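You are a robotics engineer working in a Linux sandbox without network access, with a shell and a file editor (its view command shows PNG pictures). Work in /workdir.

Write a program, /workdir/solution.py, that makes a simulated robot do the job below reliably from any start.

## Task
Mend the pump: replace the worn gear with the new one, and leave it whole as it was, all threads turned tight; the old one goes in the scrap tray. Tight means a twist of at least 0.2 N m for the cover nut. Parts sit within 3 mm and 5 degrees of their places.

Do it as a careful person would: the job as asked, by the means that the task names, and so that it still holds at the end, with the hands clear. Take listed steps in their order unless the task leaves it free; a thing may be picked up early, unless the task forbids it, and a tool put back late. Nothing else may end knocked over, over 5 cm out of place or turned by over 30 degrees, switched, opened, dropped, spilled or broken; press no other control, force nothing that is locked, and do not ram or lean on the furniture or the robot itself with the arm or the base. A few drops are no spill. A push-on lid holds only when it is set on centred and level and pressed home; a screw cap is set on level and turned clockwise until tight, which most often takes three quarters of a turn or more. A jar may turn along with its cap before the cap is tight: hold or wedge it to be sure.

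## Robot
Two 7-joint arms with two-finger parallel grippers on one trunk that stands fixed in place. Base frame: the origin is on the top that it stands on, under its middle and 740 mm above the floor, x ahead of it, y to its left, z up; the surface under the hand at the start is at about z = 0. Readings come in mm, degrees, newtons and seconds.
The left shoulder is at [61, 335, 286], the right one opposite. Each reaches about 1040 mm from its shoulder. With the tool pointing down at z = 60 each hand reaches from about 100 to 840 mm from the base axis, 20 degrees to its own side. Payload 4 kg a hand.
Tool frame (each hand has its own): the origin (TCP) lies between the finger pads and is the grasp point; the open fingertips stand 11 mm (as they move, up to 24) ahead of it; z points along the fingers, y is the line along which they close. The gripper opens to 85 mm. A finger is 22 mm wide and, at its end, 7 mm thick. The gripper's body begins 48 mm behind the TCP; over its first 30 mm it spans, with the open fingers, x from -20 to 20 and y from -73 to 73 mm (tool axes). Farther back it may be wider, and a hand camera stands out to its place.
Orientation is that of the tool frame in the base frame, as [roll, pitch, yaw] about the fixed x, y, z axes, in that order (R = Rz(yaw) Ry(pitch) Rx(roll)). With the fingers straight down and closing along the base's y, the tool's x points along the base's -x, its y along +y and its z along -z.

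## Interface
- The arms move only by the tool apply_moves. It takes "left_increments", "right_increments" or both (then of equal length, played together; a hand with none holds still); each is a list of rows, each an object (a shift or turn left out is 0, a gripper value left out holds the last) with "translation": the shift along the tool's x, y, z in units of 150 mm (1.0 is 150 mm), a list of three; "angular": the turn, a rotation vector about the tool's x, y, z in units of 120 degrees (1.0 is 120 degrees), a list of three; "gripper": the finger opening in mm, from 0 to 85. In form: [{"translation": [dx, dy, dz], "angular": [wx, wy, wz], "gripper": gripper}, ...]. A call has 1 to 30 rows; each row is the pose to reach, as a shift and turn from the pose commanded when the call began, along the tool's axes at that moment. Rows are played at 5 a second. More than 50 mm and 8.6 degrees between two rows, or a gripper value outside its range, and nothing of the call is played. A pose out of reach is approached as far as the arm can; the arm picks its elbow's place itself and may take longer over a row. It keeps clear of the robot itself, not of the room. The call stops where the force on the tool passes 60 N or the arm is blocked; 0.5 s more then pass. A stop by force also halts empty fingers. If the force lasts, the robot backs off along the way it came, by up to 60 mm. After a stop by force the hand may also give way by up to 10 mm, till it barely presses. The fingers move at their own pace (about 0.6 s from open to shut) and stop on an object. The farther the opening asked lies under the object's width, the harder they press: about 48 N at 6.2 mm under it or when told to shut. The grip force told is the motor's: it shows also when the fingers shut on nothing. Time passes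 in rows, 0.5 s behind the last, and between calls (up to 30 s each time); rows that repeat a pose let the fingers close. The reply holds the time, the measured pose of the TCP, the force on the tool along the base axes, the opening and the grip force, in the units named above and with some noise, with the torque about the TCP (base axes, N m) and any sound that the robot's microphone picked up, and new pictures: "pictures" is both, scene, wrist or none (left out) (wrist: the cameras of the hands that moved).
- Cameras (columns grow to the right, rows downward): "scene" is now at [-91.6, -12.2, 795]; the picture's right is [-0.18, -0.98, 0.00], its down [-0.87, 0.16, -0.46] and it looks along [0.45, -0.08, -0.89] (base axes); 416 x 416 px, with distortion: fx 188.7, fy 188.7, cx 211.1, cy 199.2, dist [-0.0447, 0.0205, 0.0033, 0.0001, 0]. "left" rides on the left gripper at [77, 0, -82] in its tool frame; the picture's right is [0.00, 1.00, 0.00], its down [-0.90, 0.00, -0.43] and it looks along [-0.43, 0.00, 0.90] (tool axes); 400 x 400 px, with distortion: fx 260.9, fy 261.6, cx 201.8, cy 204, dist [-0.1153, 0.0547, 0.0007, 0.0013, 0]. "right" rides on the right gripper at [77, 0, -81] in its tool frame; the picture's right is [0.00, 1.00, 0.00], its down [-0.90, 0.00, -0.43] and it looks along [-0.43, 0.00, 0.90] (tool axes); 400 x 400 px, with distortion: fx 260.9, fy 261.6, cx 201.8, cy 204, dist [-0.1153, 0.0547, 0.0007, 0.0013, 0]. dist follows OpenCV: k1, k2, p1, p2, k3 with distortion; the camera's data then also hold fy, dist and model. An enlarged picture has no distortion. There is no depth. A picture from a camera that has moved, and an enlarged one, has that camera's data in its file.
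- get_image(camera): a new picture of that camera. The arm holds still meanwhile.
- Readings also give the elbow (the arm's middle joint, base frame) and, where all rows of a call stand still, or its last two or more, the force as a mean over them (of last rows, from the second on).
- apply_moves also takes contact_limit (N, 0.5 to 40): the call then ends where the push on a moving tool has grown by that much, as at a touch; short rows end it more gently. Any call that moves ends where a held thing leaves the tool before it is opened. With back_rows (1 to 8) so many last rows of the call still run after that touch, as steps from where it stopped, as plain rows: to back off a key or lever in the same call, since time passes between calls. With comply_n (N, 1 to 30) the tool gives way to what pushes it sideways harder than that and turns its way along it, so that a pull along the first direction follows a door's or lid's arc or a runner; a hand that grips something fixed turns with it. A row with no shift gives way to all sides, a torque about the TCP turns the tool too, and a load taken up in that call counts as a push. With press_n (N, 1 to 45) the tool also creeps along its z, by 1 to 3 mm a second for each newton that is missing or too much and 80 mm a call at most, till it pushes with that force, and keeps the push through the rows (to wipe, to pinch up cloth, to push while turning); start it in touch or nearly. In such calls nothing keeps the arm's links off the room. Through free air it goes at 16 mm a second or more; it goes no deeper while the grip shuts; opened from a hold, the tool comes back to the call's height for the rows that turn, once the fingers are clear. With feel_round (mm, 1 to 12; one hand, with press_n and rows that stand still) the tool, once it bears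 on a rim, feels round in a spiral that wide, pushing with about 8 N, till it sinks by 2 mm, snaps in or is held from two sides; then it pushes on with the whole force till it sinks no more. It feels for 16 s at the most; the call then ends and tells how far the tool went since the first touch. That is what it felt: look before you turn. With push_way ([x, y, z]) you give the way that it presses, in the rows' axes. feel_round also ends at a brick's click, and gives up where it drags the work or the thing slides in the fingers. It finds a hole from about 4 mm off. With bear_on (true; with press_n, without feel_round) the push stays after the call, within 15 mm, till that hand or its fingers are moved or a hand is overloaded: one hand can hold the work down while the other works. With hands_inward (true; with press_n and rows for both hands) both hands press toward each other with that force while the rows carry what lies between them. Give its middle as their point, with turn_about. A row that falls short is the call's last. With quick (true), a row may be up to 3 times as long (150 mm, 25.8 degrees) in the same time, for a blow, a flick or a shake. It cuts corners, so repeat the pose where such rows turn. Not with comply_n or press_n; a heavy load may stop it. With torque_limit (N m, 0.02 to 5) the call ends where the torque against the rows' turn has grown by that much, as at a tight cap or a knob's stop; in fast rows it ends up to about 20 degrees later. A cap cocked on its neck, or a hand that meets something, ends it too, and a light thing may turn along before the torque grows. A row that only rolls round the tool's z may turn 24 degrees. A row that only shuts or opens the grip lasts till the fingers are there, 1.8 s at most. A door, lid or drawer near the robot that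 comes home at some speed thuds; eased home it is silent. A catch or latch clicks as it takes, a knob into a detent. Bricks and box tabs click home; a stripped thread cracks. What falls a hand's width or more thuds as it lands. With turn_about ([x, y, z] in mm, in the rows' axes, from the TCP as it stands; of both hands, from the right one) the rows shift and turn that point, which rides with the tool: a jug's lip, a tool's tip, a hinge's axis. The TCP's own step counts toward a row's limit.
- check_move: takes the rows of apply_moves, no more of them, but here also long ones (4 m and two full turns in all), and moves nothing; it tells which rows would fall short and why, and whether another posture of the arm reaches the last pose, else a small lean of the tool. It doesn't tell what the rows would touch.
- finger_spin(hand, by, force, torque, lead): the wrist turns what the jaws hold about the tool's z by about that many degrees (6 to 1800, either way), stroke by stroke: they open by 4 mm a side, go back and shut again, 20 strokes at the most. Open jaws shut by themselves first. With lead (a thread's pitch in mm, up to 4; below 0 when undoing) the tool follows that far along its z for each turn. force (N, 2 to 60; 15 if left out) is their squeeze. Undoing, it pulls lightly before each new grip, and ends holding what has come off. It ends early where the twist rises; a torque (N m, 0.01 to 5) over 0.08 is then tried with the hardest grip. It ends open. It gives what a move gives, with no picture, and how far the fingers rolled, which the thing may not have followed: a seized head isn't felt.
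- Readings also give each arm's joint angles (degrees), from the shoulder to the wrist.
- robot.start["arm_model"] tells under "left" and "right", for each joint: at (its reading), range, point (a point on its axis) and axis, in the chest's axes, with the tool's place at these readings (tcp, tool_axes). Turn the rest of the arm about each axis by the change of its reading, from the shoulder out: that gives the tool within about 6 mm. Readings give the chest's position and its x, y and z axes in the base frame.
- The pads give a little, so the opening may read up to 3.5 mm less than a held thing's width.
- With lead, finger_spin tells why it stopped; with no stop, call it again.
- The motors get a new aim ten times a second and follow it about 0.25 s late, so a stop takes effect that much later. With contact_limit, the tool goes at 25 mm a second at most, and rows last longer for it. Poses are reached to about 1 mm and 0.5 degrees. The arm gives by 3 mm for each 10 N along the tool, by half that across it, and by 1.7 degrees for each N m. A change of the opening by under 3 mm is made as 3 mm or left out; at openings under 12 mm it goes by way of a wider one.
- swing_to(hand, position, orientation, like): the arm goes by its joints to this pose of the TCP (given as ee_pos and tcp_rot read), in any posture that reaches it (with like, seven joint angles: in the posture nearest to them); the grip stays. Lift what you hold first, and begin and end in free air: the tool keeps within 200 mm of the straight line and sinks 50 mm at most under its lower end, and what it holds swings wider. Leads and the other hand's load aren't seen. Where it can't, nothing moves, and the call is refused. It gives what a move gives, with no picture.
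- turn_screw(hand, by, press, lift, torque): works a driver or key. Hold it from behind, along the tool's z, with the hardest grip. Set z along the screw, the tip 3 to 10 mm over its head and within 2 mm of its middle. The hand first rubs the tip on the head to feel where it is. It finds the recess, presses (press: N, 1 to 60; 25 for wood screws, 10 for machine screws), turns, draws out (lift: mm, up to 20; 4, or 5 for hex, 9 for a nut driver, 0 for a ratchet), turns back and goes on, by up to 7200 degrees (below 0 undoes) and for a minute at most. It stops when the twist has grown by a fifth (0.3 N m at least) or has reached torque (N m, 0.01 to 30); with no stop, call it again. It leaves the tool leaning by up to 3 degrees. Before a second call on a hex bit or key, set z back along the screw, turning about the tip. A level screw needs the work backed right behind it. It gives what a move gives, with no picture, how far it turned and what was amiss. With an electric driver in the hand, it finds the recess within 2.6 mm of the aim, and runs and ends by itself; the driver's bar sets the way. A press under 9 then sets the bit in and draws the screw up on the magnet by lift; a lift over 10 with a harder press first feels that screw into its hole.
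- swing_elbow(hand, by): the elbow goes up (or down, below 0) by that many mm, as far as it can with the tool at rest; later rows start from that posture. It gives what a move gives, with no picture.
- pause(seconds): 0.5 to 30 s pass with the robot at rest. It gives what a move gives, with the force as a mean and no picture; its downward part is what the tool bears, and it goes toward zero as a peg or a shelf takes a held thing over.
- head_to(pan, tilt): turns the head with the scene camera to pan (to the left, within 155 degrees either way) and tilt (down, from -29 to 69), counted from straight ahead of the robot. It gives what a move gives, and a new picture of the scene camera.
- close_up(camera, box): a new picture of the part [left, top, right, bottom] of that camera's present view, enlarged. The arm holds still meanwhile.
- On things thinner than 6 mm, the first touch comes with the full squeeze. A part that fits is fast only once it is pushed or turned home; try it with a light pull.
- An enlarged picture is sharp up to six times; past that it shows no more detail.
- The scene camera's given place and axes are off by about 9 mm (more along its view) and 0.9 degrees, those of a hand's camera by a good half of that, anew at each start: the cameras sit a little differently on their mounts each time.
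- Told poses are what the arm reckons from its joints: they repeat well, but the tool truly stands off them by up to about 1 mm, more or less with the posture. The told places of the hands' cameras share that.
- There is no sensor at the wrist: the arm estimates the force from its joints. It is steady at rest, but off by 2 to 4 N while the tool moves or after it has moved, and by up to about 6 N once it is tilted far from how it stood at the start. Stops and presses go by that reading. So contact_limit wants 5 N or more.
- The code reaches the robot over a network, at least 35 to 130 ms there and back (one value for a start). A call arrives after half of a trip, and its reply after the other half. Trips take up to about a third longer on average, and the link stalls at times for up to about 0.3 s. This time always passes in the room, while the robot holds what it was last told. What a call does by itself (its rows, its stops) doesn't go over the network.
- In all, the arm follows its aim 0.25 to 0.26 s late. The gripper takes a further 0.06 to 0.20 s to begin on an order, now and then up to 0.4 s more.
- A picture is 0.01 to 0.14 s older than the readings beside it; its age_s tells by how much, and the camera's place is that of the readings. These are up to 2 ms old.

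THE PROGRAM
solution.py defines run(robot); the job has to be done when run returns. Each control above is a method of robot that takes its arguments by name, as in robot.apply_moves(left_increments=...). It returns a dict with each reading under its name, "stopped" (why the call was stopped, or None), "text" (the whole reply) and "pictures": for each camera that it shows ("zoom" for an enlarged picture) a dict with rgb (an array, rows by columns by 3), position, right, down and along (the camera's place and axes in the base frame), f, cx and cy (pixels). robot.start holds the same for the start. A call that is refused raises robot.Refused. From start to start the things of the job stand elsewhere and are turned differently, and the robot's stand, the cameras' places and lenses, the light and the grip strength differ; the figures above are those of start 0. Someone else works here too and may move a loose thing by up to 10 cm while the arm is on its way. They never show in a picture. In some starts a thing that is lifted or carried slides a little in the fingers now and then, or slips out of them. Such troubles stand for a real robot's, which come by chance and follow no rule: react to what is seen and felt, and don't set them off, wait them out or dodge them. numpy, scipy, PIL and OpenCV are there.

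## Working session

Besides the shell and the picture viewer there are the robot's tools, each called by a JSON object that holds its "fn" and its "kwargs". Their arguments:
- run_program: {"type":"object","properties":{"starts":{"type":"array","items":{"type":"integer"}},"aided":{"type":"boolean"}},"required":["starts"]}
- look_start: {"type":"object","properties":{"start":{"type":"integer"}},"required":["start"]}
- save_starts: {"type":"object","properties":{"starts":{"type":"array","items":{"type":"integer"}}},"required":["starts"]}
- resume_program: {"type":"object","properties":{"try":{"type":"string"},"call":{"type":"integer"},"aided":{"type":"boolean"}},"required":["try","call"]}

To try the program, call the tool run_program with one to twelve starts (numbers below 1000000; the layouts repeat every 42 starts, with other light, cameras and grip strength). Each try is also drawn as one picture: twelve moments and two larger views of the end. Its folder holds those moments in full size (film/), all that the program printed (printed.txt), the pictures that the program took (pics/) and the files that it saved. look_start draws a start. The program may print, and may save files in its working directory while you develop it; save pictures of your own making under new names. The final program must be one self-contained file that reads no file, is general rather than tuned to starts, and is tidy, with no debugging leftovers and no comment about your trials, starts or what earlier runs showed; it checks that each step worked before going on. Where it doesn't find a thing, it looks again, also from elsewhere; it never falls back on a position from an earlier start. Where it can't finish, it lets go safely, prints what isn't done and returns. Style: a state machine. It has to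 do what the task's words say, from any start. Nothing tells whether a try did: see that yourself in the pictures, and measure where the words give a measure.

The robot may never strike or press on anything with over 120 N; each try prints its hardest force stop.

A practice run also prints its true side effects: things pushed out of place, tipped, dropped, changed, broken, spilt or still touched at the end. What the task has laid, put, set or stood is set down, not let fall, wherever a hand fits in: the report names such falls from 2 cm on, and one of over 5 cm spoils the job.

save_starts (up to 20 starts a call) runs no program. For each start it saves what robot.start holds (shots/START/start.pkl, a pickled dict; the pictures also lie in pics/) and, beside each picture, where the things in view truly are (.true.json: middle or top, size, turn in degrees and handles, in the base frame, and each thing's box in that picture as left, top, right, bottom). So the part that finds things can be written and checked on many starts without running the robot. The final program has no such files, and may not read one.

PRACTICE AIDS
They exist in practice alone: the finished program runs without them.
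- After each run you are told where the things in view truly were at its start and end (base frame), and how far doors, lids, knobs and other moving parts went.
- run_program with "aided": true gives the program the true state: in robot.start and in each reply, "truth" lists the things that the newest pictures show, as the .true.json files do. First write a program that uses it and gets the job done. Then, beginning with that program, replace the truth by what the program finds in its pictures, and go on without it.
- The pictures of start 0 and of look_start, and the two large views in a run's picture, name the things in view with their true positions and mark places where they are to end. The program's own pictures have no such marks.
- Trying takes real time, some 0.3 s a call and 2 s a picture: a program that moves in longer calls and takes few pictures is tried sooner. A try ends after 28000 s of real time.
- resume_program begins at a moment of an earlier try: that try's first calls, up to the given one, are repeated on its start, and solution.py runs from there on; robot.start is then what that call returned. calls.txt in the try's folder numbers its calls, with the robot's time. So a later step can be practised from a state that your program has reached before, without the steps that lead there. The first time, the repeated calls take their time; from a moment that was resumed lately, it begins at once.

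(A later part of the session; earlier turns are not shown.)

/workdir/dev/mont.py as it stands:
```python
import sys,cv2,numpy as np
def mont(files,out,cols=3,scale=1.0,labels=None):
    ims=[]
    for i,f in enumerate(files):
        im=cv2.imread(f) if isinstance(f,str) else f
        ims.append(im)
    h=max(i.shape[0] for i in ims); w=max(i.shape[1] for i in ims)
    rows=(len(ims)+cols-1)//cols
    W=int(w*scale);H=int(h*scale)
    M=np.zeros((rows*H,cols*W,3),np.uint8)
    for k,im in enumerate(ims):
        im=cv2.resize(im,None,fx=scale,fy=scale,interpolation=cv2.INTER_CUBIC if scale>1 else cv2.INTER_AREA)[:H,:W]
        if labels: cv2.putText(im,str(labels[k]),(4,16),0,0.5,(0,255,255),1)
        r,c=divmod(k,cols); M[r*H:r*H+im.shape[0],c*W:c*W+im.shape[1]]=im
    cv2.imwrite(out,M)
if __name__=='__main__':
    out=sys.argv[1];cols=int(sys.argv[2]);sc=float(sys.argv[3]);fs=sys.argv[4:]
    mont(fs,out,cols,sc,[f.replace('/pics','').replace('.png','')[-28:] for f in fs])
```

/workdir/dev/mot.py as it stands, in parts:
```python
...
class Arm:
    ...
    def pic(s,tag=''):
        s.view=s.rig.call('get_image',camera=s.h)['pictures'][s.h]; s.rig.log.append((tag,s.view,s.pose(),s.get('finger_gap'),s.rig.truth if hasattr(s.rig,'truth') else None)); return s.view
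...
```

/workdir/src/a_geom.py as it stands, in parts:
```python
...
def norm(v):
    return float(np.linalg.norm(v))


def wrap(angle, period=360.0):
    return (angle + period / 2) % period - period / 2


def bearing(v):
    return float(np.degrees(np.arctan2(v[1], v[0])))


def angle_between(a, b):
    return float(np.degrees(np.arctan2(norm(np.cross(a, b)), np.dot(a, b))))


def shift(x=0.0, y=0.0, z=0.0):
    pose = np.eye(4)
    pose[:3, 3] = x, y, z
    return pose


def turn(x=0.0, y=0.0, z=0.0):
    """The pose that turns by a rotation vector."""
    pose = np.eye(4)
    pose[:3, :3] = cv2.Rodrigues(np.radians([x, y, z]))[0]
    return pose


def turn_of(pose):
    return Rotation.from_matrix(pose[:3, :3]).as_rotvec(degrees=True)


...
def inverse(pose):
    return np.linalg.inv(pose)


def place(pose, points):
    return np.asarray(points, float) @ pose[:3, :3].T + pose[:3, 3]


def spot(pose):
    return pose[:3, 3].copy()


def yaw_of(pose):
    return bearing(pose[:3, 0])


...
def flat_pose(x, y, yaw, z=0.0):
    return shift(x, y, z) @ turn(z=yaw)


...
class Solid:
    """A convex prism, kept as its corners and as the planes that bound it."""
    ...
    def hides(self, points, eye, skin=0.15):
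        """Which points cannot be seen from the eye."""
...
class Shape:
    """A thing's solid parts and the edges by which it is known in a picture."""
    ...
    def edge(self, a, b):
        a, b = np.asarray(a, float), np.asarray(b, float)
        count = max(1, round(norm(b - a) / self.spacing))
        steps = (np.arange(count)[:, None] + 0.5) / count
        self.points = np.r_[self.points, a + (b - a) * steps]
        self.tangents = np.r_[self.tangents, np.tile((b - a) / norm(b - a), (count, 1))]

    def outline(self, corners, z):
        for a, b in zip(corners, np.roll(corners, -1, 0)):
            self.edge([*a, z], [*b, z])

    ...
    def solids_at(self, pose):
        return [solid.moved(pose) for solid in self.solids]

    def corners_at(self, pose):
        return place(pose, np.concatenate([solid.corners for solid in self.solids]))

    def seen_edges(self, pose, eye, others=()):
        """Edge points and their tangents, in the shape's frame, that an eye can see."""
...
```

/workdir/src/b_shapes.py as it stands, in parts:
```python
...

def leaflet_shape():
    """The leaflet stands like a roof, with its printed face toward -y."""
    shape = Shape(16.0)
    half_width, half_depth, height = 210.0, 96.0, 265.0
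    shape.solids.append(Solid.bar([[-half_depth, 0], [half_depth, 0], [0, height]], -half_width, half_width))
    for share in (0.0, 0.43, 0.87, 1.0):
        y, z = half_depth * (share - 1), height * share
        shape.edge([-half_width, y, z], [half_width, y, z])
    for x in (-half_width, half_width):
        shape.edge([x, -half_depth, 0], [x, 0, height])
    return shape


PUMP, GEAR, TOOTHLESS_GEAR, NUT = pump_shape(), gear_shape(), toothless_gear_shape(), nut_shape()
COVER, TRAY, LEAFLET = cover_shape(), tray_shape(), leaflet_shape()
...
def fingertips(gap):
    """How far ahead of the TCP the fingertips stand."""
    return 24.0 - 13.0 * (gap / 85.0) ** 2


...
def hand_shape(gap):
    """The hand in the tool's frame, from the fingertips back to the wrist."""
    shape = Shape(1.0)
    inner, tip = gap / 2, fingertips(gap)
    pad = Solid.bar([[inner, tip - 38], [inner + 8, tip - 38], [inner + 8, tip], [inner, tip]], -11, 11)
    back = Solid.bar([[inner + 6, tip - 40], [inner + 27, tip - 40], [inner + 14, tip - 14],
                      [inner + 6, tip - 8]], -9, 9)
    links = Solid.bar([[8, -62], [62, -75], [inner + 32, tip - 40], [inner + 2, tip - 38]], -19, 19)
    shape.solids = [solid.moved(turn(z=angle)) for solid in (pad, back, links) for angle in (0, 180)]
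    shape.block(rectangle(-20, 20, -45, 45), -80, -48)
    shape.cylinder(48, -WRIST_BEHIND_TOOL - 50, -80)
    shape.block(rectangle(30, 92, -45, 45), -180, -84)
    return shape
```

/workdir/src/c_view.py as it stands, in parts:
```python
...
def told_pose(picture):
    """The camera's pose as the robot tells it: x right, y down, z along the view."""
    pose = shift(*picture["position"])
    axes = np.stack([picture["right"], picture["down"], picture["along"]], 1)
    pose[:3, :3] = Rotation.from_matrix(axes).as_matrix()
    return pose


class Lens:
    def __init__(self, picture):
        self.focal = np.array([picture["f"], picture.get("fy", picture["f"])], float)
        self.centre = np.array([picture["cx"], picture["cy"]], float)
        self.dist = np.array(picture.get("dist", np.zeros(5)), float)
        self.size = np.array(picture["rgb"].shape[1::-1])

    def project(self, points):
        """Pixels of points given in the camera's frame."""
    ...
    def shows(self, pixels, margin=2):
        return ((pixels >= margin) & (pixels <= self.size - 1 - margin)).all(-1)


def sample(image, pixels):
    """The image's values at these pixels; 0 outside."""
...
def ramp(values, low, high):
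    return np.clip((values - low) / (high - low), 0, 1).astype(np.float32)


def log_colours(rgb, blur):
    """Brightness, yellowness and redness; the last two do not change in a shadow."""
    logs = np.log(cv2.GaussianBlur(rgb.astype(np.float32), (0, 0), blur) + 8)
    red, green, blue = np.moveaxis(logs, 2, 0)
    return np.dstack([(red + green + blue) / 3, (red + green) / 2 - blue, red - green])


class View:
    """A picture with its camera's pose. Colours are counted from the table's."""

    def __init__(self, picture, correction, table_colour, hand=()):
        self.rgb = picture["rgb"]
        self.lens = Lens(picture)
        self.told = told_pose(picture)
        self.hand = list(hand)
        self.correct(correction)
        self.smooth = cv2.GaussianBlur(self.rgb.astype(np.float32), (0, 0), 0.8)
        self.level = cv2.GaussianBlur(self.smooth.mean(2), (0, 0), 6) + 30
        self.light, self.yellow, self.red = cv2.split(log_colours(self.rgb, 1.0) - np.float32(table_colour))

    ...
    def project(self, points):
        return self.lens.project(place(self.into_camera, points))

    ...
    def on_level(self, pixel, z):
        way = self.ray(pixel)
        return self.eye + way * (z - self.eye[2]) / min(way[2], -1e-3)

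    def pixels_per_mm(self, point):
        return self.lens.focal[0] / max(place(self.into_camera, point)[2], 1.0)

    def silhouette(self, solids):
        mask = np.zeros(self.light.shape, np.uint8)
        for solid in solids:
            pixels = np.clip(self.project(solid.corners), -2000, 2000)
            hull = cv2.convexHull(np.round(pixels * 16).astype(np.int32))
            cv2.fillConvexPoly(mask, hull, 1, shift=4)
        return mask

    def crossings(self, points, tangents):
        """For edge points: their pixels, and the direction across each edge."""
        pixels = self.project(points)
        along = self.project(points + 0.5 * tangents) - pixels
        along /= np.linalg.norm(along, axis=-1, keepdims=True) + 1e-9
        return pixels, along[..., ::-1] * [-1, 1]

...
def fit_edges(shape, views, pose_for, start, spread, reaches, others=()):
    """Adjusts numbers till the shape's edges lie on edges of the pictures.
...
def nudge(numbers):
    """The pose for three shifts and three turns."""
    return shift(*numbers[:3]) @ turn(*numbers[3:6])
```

View /workdir/dev/m.png

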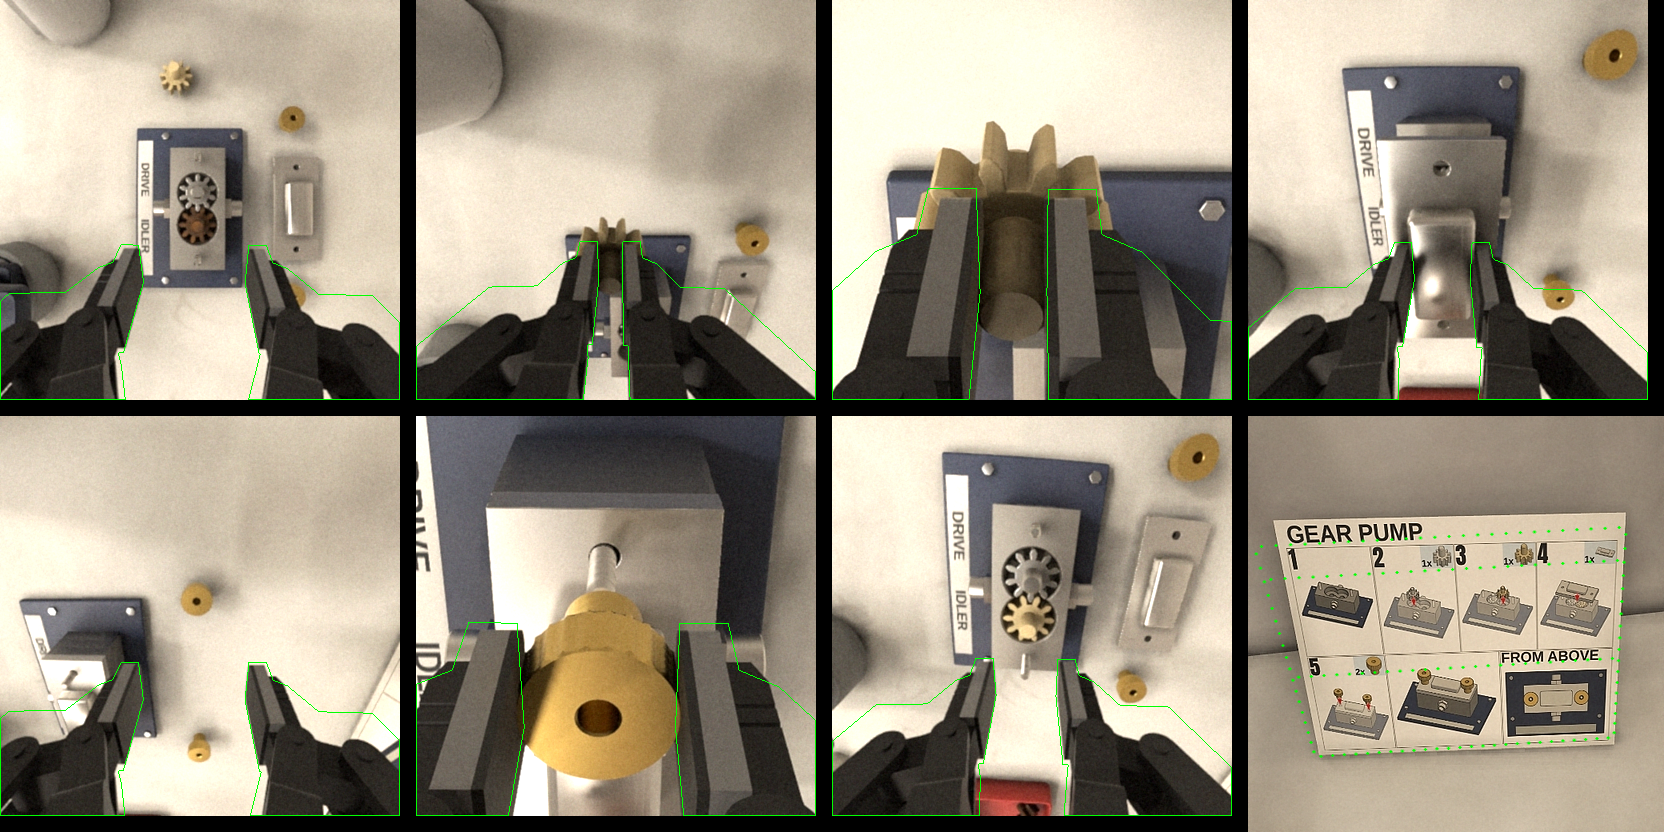

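```bash
cd /workdir && cat > dev/t4.py <<'E'
exec(open('dev/lib.py').read())
from scipy.optimize import least_squares
j=json.load(open('runs/005_start0/pics/003_zoom.json')); j['rgb']=cv2.imread('runs/005_start0/pics/003_zoom.png')[...,::-1].copy()
v=View(j,np.eye(4),[0,0,0]); px=np.array([[25,104],[377,97],[367,327],[72,339]])
def P(n): return np.array([[-210,n[3],n[4]],[210,n[3],n[4]],[210,-96,0],[-210,-96,0]])
r=least_squares(lambda n:(v.project(place(flat_pose(*n[:3]),P(n)))-px).ravel(),[600,-36,-96,30,265]); print(r.x,r.fun)
n=r.x; T=flat_pose(*n[:3])
u=np.linspace(-0.05,1.05,460); s=np.linspace(1.05,-0.05,330); U,S=np.meshgrid(u,s)
W=place(T,np.dstack([-210+420*U,-96+(n[3]+96)*S,n[4]*S]))
im=sample(np.ascontiguousarray(v.rgb[...,::-1]),v.project(W))
g=im.mean(2)[:,30:430]; prof=np.percentile(g,80,axis=1); print([(round(s[i],3),int(prof[i])) for i in range(2,328) if prof[i]<=prof[i-2:i+3].min() and prof[i]<np.median(prof)-8])
prof=np.percentile(im.mean(2)[60:170],80,axis=0); print([(round(u[i],3),int(prof[i])) for i in range(2,458) if prof[i]<=prof[i-2:i+3].min() and prof[i]<np.median(prof)-8])
mont([np.clip(im*1.5,0,255).astype(np.uint8),cv2.imread('runs/013_start0/film.png')[-700:,:900]],'dev/m.png',2,0.9)
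E
python3 dev/t4.py
```

```text
[596.88 -34.95 -97.78  62.59 246.91] [ 0.27  1.34  0.43 -1.38  1.69  0.66 -2.5  -1.16]
[(np.float64(1.007), 82), (np.float64(0.896), 133), (np.float64(0.629), 114), (np.float64(0.458), 128), (np.float64(0.221), 128), (np.float64(0.201), 126), (np.float64(0.181), 113), (np.float64(0.167), 104), (np.float64(0.154), 108), (np.float64(0.02), 126), (np.float64(-0.01), 89)]
[(np.float64(-0.002), 73), (np.float64(0.008), 133), (np.float64(0.015), 134), (np.float64(0.022), 114), (np.float64(0.031), 137), (np.float64(0.262), 108), (np.float64(0.501), 109), (np.float64(0.741), 114), (np.float64(0.976), 117), (np.float64(1.0), 92), (np.float64(1.009), 97)]
```

View /workdir/dev/m.png

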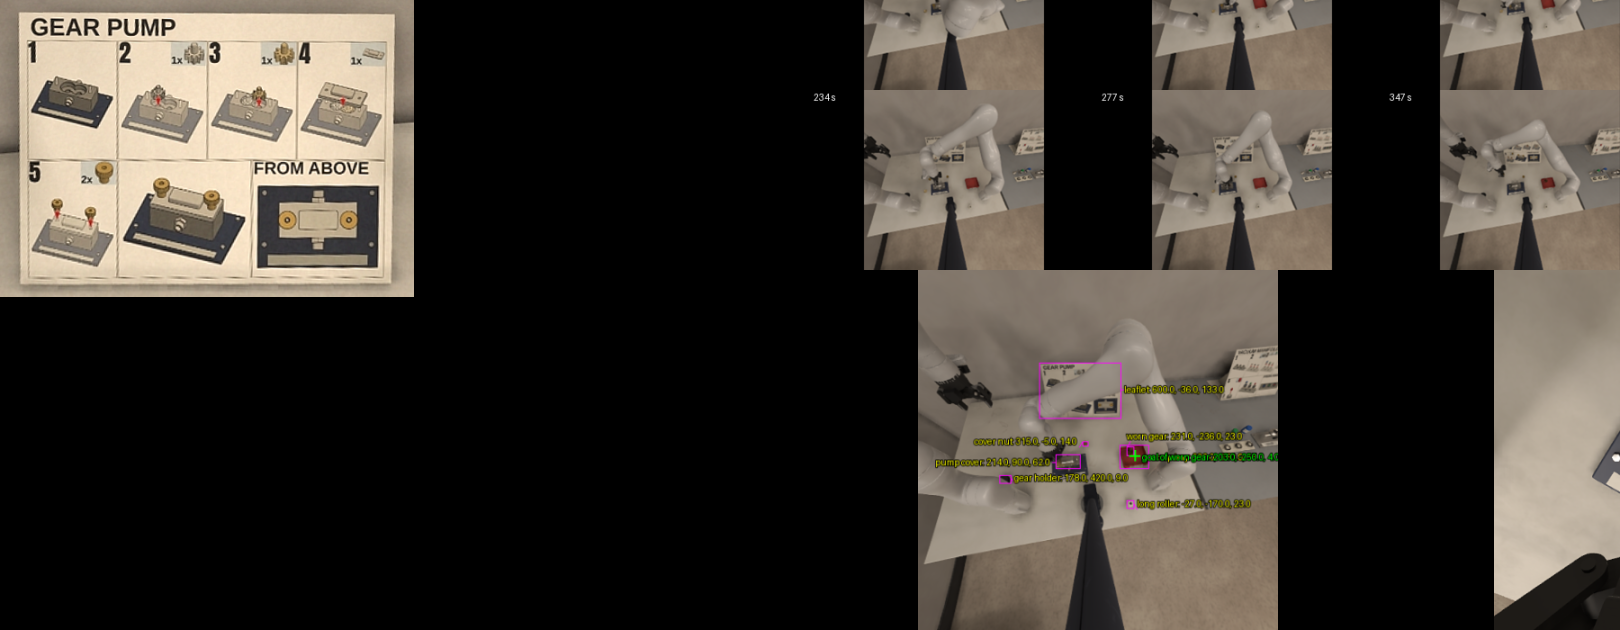

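```bash
cd /workdir && python3 - <<'E'
p='src/b_shapes.py'; s=open(p).read()
a=s.index('def leaflet_shape'); b=s.index('PUMP, GEAR, TOOTH')
s=s[:a]+'''def on_leaflet(across, up):
    """A point of the leaflet's leaning face, by its shares of the width and the height."""
    return np.array([420.0 * (across - 0.5), -96.0 + 151.0 * up, 258.0 * up])


def leaflet_shape():
    shape = Shape(16.0)
    shape.solids.append(Solid.bar([[-96, 0], [96, 0], [57, 262]], -210, 210))
    for up in (0.0, 0.46, 0.9, 1.0):
        shape.edge(on_leaflet(0, up), on_leaflet(1, up))
    for across in (0, 1):
        shape.edge(on_leaflet(across, 0), on_leaflet(across, 1))
    for across in (0.26, 0.5, 0.74):
        shape.edge(on_leaflet(across, 0.46), on_leaflet(across, 0.9))
    return shape


'''+s[b:]
s=s.replace('return 24.0 - 13.0 * (gap / 85.0) ** 2','return 22.5 - 11.5 * (gap / 85.0) ** 2')
s=s.replace('''[[inner + 6, tip - 40], [inner + 27, tip - 40], [inner + 14, tip - 14],
                      [inner + 6, tip - 8]], -9, 9)''','''[[inner + 6, tip - 40], [inner + 22, tip - 40], [inner + 13, tip - 12],
                      [inner + 6, tip - 5]], -9, 9)''')
s=s.replace('[[8, -62], [62, -75], [inner + 32, tip - 40], [inner + 2, tip - 38]], -19, 19)','[[8, -62], [62, -75], [inner + 26, tip - 46], [inner + 4, tip - 38]], -18, 18)')
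open(p,'w').write(s)

p='src/c_view.py'; s=open(p).read()
s=s.replace('''    def __init__(self, picture, correction, table_colour, hand=()):
        self.rgb = picture["rgb"]
        self.lens = Lens(picture)
        self.told = told_pose(picture)
        self.hand = list(hand)
''','''    def __init__(self, picture, told, correction, table_colour, hand=()):
        self.rgb, self.lens = picture["rgb"], Lens(picture)
        self.told, self.table_colour, self.hand = told, table_colour, list(hand)
''')
s=s.replace('''class View:
''','''def table_colour_in(rgb):
    """The commonest light colour of a picture of the table."""
    colours = log_colours(rgb[::2, ::2], 1.0).reshape(-1, 3)
    return np.median(colours[colours[:, 0] >= np.median(colours[:, 0])], 0)


class View:
''')
s=s.replace('''    def crossings(self''','''    def sees(self, points, solids):
        """Which points are in the picture and not behind the hand or these solids."""
        seen = self.lens.shows(self.project(points), 4)
        for solid in [*self.hand, *solids]:
            seen &= ~solid.hides(points, self.eye, skin=-2.0)
        return seen

    def edge_field(self, blur):
        """Each pixel's edge strength, as a vector at twice the angle of the edge's normal."""
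        gx, gy = (cv2.Sobel(self.smooth, cv2.CV_32F, *order) / 8 for order in ((1, 0), (0, 1)))
        xx, yy, xy = (gx * gx).mean(2), (gy * gy).mean(2), (gx * gy).mean(2)
        strength = 1 - np.exp(-np.maximum(np.sqrt(xx + yy) / self.level - 0.006, 0) / 0.025)
        strength *= (1 - self.silhouette(self.hand)) / (xx + yy + 1e-6)
        return cv2.GaussianBlur(np.dstack([(xx - yy) * strength, 2 * xy * strength]), (0, 0), blur)

    def crossings(self''')
open(p,'w').write(s)
E
cat > src/d_find.py <<'E'


# ---------------------------------------------------------------------------
# Finding things in pictures
# ---------------------------------------------------------------------------

def blue(view):
    return ramp(-view.yellow, 0.10, 0.24) * ramp(-view.light, 0.2, 0.5)


def scarlet(view):
    return ramp(view.red, 0.45, 0.65)


def rust(view):
    return ramp(view.red, 0.14, 0.26) * ramp(view.red - 0.3 * view.yellow, 0.04, 0.12) * (1 - scarlet(view))


def brass(view):
    return ramp(view.yellow, 0.10, 0.24) * (1 - ramp(view.red - 0.4 * view.yellow, 0.06, 0.16))


def blobs(view, tint, z, least, most, known=()):
    """Patches of a tint whose areas in mm2 fit, as (point at height z, area, mask), largest first."""
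    mask = (tint(view) > 0.5).astype(np.uint8)
    mask &= 1 - cv2.dilate(view.silhouette([*view.hand, *known]), np.ones((3, 3), np.uint8))
    count, labels, stats, middles = cv2.connectedComponentsWithStats(
        cv2.morphologyEx(mask, cv2.MORPH_CLOSE, np.ones((3, 3), np.uint8)))
    found = []
    for label in range(1, count):
        point = view.on_level(middles[label], z)
        area = stats[label, cv2.CC_STAT_AREA] / view.pixels_per_mm(point) ** 2
        if least < area < most and stats[label, cv2.CC_STAT_AREA] >= 6 and norm(point) < 1100:
            found.append((point, area, labels == label))
    return sorted(found, key=lambda blob: -blob[1])


def grid(half_x, half_y, step):
    """Points of the level z = 0 round the origin."""
    xs, ys = (np.arange(-(half // step), half // step + 1) * step for half in (half_x, half_y))
    return np.array([[x, y, 0.0] for x in xs for y in ys])


def sweep(shape, view, poses, reach, step, others=(), keep=3):
    """Shifts the shape about each pose; the best placings as (score, pose), best first."""
    field = view.edge_field(max(0.6, 0.45 * step * view.pixels_per_mm(spot(poses[0]))))
    offsets, scored = grid(reach, reach, step), []
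    for pose in poses:
        points, tangents = shape.seen_edges(pose, view.eye, others)
        if len(points) < 12:
            continue
        few = np.linspace(0, len(points) - 1, min(len(points), 90)).astype(int)
        points = place(pose, points[few])
        x, y = view.crossings(points, tangents[few] @ pose[:3, :3].T)[1].T
        found = sample(field, view.project(points + offsets[:, None]))
        scores = (found * np.c_[x * x - y * y, 2 * x * y]).sum(2).mean(1)
        scored += [(scores[k], shift(*offsets[k]) @ pose) for k in np.argsort(-scores)[:2]]
    best = []
    for score, pose in sorted(scored, key=lambda item: -item[0]):
        if len(best) < keep and all(norm(spot(pose) - spot(other)) > 2.5 * step
                                    or norm(turn_of(inverse(pose) @ other)) > 15 for _, other in best):
            best.append((score, pose))
    return best


def fit_pose(shape, views, pose, spread, reaches, others=()):
    """Refines a pose by shifts and turns in its own frame; gives it with the share of edges found."""
    numbers, share = fit_edges(shape, views, lambda numbers, _: pose @ nudge(numbers),
                               np.zeros(6), spread, reaches, others)
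    return pose @ nudge(numbers), share


def on_table(shift_by, turn_by):
    """The spread for a thing that stands level at a known height."""
    return [shift_by, shift_by, 1e-3, 1e-3, 1e-3, turn_by]


def find_standing(shape, view, near, yaws, reach, step, others=()):
    """The best fit of a thing that stands on the level of a point, within reach of that point."""
    poses = [shift(*near) @ turn(z=yaw) for yaw in yaws]
    fits = [fit_pose(shape, [view], pose, on_table(3 * step, 10), step * np.array([2, 1.5, 1, 0.6, 0.4]), others)
            for _, pose in sweep(shape, view, poses, reach, step, others)]
    return max(fits, key=lambda fit: fit[1], default=(None, 0.0))


def tint_share(view, tint, points, others=()):
    """The mean tint at those of the points that can be seen."""
    points = points[view.sees(points, others)]
    return float(sample(tint(view), view.project(points)).mean()) if len(points) else 0.0


def crossing_of(views, pixels):
    """The point nearest to the rays through these pixels."""
    sides = [np.eye(3) - np.outer(way, way) for way in map(View.ray, views, pixels)]
    return np.linalg.lstsq(sum(sides), sum(side @ view.eye for side, view in zip(sides, views)), rcond=None)[0]


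def middle_of(mask):
    return np.argwhere(mask).mean(0)[::-1]


def overlap(view, mask, solids):
    """How well the solids' silhouette matches a mask, from 0 to 1."""
    drawn = view.silhouette(solids) > 0
    return np.count_nonzero(drawn & mask) / max(np.count_nonzero(drawn | mask), 1)


def lying_poses(outline, views, masks, keep=4):
    """Poses of a round thing, turned any way, whose silhouettes match the masks; best first."""
    target = crossing_of(views, [middle_of(mask) for mask in masks])
    middle = np.array([0.0, 0.0, outline.corners_at(np.eye(4))[:, 2].mean()])
    scored = []
    for tilt in range(0, 181, 18):
        for yaw in np.linspace(0, 360, 1 + int(19 * np.sin(np.radians(tilt))), endpoint=False):
            pose = shift(*target) @ turn(z=yaw) @ turn(y=tilt) @ shift(*-middle)
            drawn = [view.silhouette(outline.solids_at(pose)) for view in views]
            if all(mask.any() for mask in drawn):
                moments = [cv2.moments(mask, True) for mask in drawn]
                pixels = [[m["m10"] / m["m00"], m["m01"] / m["m00"]] for m in moments]
                pose = shift(*(target - crossing_of(views, pixels))) @ pose
                solids = outline.solids_at(pose)
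                scored.append((sum(overlap(*pair, solids) for pair in zip(views, masks)), pose))
    best = []
    for _, pose in sorted(scored, key=lambda item: -item[0]):
        if len(best) < keep and all(angle_between(pose[:3, 2], other[:3, 2]) > 30 for other in best):
            best.append(pose)
    return best


def clutter(view, points):
    """How far the picture at these points of the table is from plain table; plain under 1."""
    pixels = view.project(points)
    grey = cv2.GaussianBlur(view.light, (0, 0), 0.8)
    steps = cv2.morphologyEx(grey, cv2.MORPH_GRADIENT, np.ones((5, 5), np.uint8))
    return max(sample(steps, pixels).max() / 0.16, np.abs(sample(view.yellow, pixels)).max() / 0.14,
               -sample(view.light, pixels).min() / 0.9)
E
python3 - <<'E'
p='/workdir/dev/lib.py'; s=open(p).read()
s+='''
def mkview(pic,corr=None,tc=None,hand=()):
    return View(pic,told_pose(pic),np.eye(4) if corr is None else corr,table_colour_in(pic['rgb']) if tc is None else tc,hand)
def truth_of(s):
    th={}
    for c in ['scene','left','right']:
        for t in json.load(open(f'/workdir/shots/{s}/pics/000_{c}.true.json'))['things']:
            if 'centre' in t: th[t['name']]=t
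    return th
'''
open(p,'w').write(s)
E
cat > dev/t5.py <<'E'
exec(open('dev/lib.py').read())
import time
out=[]
for s in range(0,44):
    d=pickle.load(open(f'shots/{s}/start.pkl','rb')); v=mkview(d['pictures']['scene']); T=truth_of(s)
    def near(bl,name):
        if name not in T: return '-'
        c=np.array(T[name]['centre'][:2]); e=[norm(b[0][:2]-c) for b in bl]
        return '%d/%d e%.0f a%.0f'%(np.argmin(e),len(bl),min(e),bl[np.argmin(e)][1]) if bl else 'none'
    t=time.time()
    res=[]
    for c in grid(300,400,200)+[500,0,0]:
        b=bearing(c-v.eye)-90
        res+=sweep(LEAFLET,v,[flat_pose(c[0],c[1],b+y) for y in range(-80,81,5)],100,12,keep=2)
    res.sort(key=lambda r:-r[0]); 
    fits=[fit_pose(LEAFLET,[v],p,on_table(30,10),[20,15,10]) for _,p in res[:4]]
    l=T['leaflet']; p=res[0][1]; q=max(fits,key=lambda f:f[1])
    print(s,v.table_colour,'pump',near(blobs(v,blue,8,1500,30000),'pump cover'),'| tray',near(blobs(v,scarlet,15,1000,30000),'scrap tray'),'| gear',near(blobs(v,brass,20,150,3000),'new gear'),
      '| leaf %.2f %.2f e%.0f %.0f; fit %.2f e%.0f'%(res[0][0],res[3][0],norm(spot(p)[:2]-l['centre'][:2]),wrap(yaw_of(p)-l['yaw']),q[1],norm(spot(q[0])[:2]-l['centre'][:2])),'%.1fs'%(time.time()-t))
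E
python3 dev/t5.py
```

```text
0 [4.85 0.16 0.07] pump 1/4 e54 a2512 | tray 0/1 e13 a11656 | gear 2/8 e7 a535 | leaf 0.56 0.27 e4 -3; fit 0.96 e3 1.5s
1 [5.24 0.08 0.02] pump 2/3 e53 a2246 | tray - | gear 2/4 e13 a529 | leaf 0.49 0.36 e40 -1; fit 0.88 e6 1.5s
2 [5.03 0.05 0.04] pump 3/4 e54 a1981 | tray 0/1 e15 a12295 | gear 2/9 e10 a637 | leaf 0.45 0.26 e9 2; fit 0.92 e7 1.4s
3 [4.8  0.1  0.05] pump 0/3 e27 a4426 | tray 0/1 e2 a12317 | gear 2/8 e12 a555 | leaf 0.45 0.30 e16 -0; fit 0.91 e18 1.4s
4 [4.93 0.   0.03] pump 2/5 e53 a2505 | tray 0/1 e17 a11339 | gear 2/8 e7 a655 | leaf 0.44 0.36 e20 -1; fit 0.88 e13 1.3s
5 [5.04 0.08 0.03] pump 0/1 e57 a2922 | tray - | gear 2/7 e15 a401 | leaf 0.48 0.28 e2 3; fit 0.88 e7 1.6s
6 [5.15 0.16 0.11] pump 1/3 e61 a1963 | tray 0/1 e19 a11842 | gear 2/8 e10 a520 | leaf 0.46 0.28 e24 1; fit 0.87 e15 1.4s
7 [5.16 0.04 0.02] pump 1/2 e83 a1538 | tray - | gear 2/3 e18 a366 | leaf 0.46 0.31 e15 1; fit 0.89 e16 1.4s
8 [4.95 0.16 0.07] pump 1/5 e46 a2683 | tray 0/1 e18 a11975 | gear 2/9 e17 a597 | leaf 0.51 0.33 e15 0; fit 0.96 e17 1.3s
9 [5.03 0.04 0.01] pump 1/2 e64 a2692 | tray - | gear 2/4 e3 a230 | leaf 0.49 0.34 e9 0; fit 0.72 e0 1.6s
10 [ 4.99 -0.01 -0.02] pump 1/3 e21 a5629 | tray 0/1 e34 a6251 | gear 2/9 e5 a641 | leaf 0.47 0.30 e18 -1; fit 0.90 e22 1.4s
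11 [5.02 0.06 0.03] pump 0/2 e26 a5086 | tray 0/1 e1 a12346 | gear 2/9 e6 a567 | leaf 0.56 0.33 e6 1; fit 0.78 e9 1.4s
12 [5.   0.07 0.  ] pump 1/4 e53 a2603 | tray 0/1 e13 a11814 | gear 2/8 e10 a496 | leaf 0.46 0.29 e19 1; fit 0.92 e13 1.4s
13 [5.08 0.07 0.03] pump 2/3 e48 a1636 | tray 0/1 e36 a7251 | gear 2/6 e11 a442 | leaf 0.48 0.28 e9 -1; fit 0.89 e12 1.5s
14 [ 5.12  0.03 -0.01] pump 1/3 e45 a4913 | tray 0/1 e16 a11882 | gear 2/8 e23 a536 | leaf 0.47 0.27 e23 -1; fit 0.92 e22 1.5s
15 [4.93 0.2  0.13] pump 1/3 e68 a2014 | tray 0/1 e5 a11797 | gear 2/4 e9 a441 | leaf 0.40 0.25 e11 1; fit 0.84 e6 1.4s
16 [5.03 0.01 0.04] pump 1/3 e23 a5450 | tray - | gear 2/8 e8 a601 | leaf 0.48 0.30 e22 2; fit 0.95 e12 1.5s
17 [4.97 0.04 0.04] pump 1/3 e42 a4604 | tray 0/1 e22 a12290 | gear 2/8 e18 a467 | leaf 0.55 0.34 e13 -1; fit 0.93 e17 1.3s
18 [5.11 0.01 0.02] pump 0/3 e12 a5074 | tray 0/1 e14 a11583 | gear 2/8 e13 a463 | leaf 0.53 0.26 e14 -1; fit 0.91 e12 1.4s
19 [5.04 0.08 0.06] pump 1/2 e473 a3340 | tray - | gear 2/3 e5 a366 | leaf 0.54 0.32 e25 -2; fit 0.82 e23 1.5s
20 [ 4.95  0.01 -0.01] pump 0/2 e19 a5038 | tray 0/1 e10 a11755 | gear 2/9 e4 a577 | leaf 0.49 0.27 e19 -2; fit 0.81 e12 1.5s
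21 [4.89 0.14 0.09] pump 2/3 e62 a1966 | tray 0/1 e5 a11541 | gear 2/9 e8 a570 | leaf 0.54 0.39 e5 1; fit 0.94 e4 1.5s
22 [4.89 0.1  0.05] pump 1/2 e66 a2137 | tray 0/1 e30 a5617 | gear 2/4 e13 a445 | leaf 0.47 0.30 e21 4; fit 0.67 e273 1.4s
23 [5.16 0.11 0.04] pump 1/2 e67 a2298 | tray - | gear 2/7 e5 a388 | leaf 0.54 0.28 e12 1; fit 0.85 e7 1.4s
24 [4.97 0.06 0.04] pump 1/3 e25 a5052 | tray 0/1 e7 a11917 | gear 2/9 e10 a614 | leaf 0.53 0.30 e15 -2; fit 0.79 e7 1.5s
25 [5.12 0.1  0.04] pump 1/3 e70 a2408 | tray 0/1 e11 a11436 | gear 2/6 e19 a449 | leaf 0.38 0.26 e21 -3; fit 0.68 e31 1.5s
26 [4.93 0.1  0.01] pump 2/6 e51 a2533 | tray 0/1 e14 a11586 | gear - | leaf 0.54 0.23 e24 -3; fit 0.95 e17 1.5s
27 [ 4.98 -0.13 -0.12] pump 0/1 e16 a5861 | tray 0/1 e19 a9031 | gear 2/8 e14 a517 | leaf 0.52 0.25 e16 -2; fit 0.99 e14 1.6s
28 [5.19 0.09 0.05] pump 1/5 e67 a2506 | tray 0/1 e9 a11742 | gear 2/9 e13 a578 | leaf 0.49 0.32 e9 -3; fit 0.92 e10 1.4s
29 [4.97 0.08 0.03] pump 1/2 e84 a3165 | tray 0/1 e53 a2876 | gear 2/9 e17 a585 | leaf 0.51 0.25 e24 2; fit 0.97 e28 1.5s
30 [5.16 0.07 0.04] pump 2/4 e69 a2362 | tray 0/1 e12 a4647 | gear 2/7 e17 a399 | leaf 0.52 0.30 e14 -2; fit 0.93 e20 1.6s
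31 [ 5.18  0.05 -0.  ] pump 1/6 e47 a2253 | tray 0/1 e19 a11460 | gear 2/7 e12 a497 | leaf 0.48 0.27 e16 0; fit 0.86 e18 1.4s
32 [4.91 0.1  0.04] pump 0/2 e11 a4979 | tray 0/1 e21 a11559 | gear 2/8 e17 a452 | leaf 0.44 0.27 e24 -3; fit 0.87 e26 1.5s
33 [5.15 0.11 0.04] pump 2/3 e55 a1882 | tray 0/1 e20 a12462 | gear 2/8 e11 a509 | leaf 0.51 0.26 e18 1; fit 0.76 e17 1.5s
34 [ 5.2  -0.05 -0.02] pump 0/1 e91 a1701 | tray - | gear 2/3 e27 a244 | leaf 0.42 0.26 e32 4; fit 0.63 e32 1.3s
35 [ 5.03  0.01 -0.01] pump 2/4 e61 a2868 | tray - | gear 2/8 e9 a522 | leaf 0.48 0.29 e16 -2; fit 0.74 e52 1.5s
36 [ 5.11 -0.   -0.03] pump 0/2 e16 a5886 | tray 0/1 e21 a12666 | gear 2/8 e23 a546 | leaf 0.45 0.37 e50 1; fit 0.85 e42 1.5s
37 [4.97 0.09 0.02] pump 1/3 e52 a2042 | tray 0/1 e15 a11237 | gear 2/5 e12 a512 | leaf 0.48 0.24 e12 -1; fit 0.88 e6 1.4s
38 [5.16 0.16 0.05] pump 2/3 e69 a1722 | tray - | gear 2/3 e15 a426 | leaf 0.41 0.31 e47 -127; fit 0.69 e48 1.4s
39 [5.29 0.04 0.01] pump 1/2 e473 a1519 | tray - | gear 2/3 e23 a180 | leaf 0.52 0.33 e23 2; fit 0.63 e49 1.4s
40 [4.91 0.03 0.  ] pump 1/3 e46 a2696 | tray 0/1 e23 a12209 | gear 2/8 e22 a421 | leaf 0.52 0.27 e36 -1; fit 0.92 e29 1.3s
41 [ 5.03  0.   -0.02] pump 3/4 e56 a1856 | tray 0/1 e16 a12417 | gear 2/8 e20 a539 | leaf 0.44 0.22 e14 1; fit 0.91 e16 1.5s
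42 [5.06 0.02 0.01] pump 3/4 e50 a1987 | tray 0/1 e21 a12655 | gear 2/8 e19 a623 | leaf 0.47 0.27 e31 1; fit 0.92 e24 1.4s
43 [ 5.06  0.   -0.02] pump 1/2 e82 a2436 | tray - | gear 2/5 e16 a542 | leaf 0.40 0.30 e26 3; fit 0.82 e25 1.4s
```

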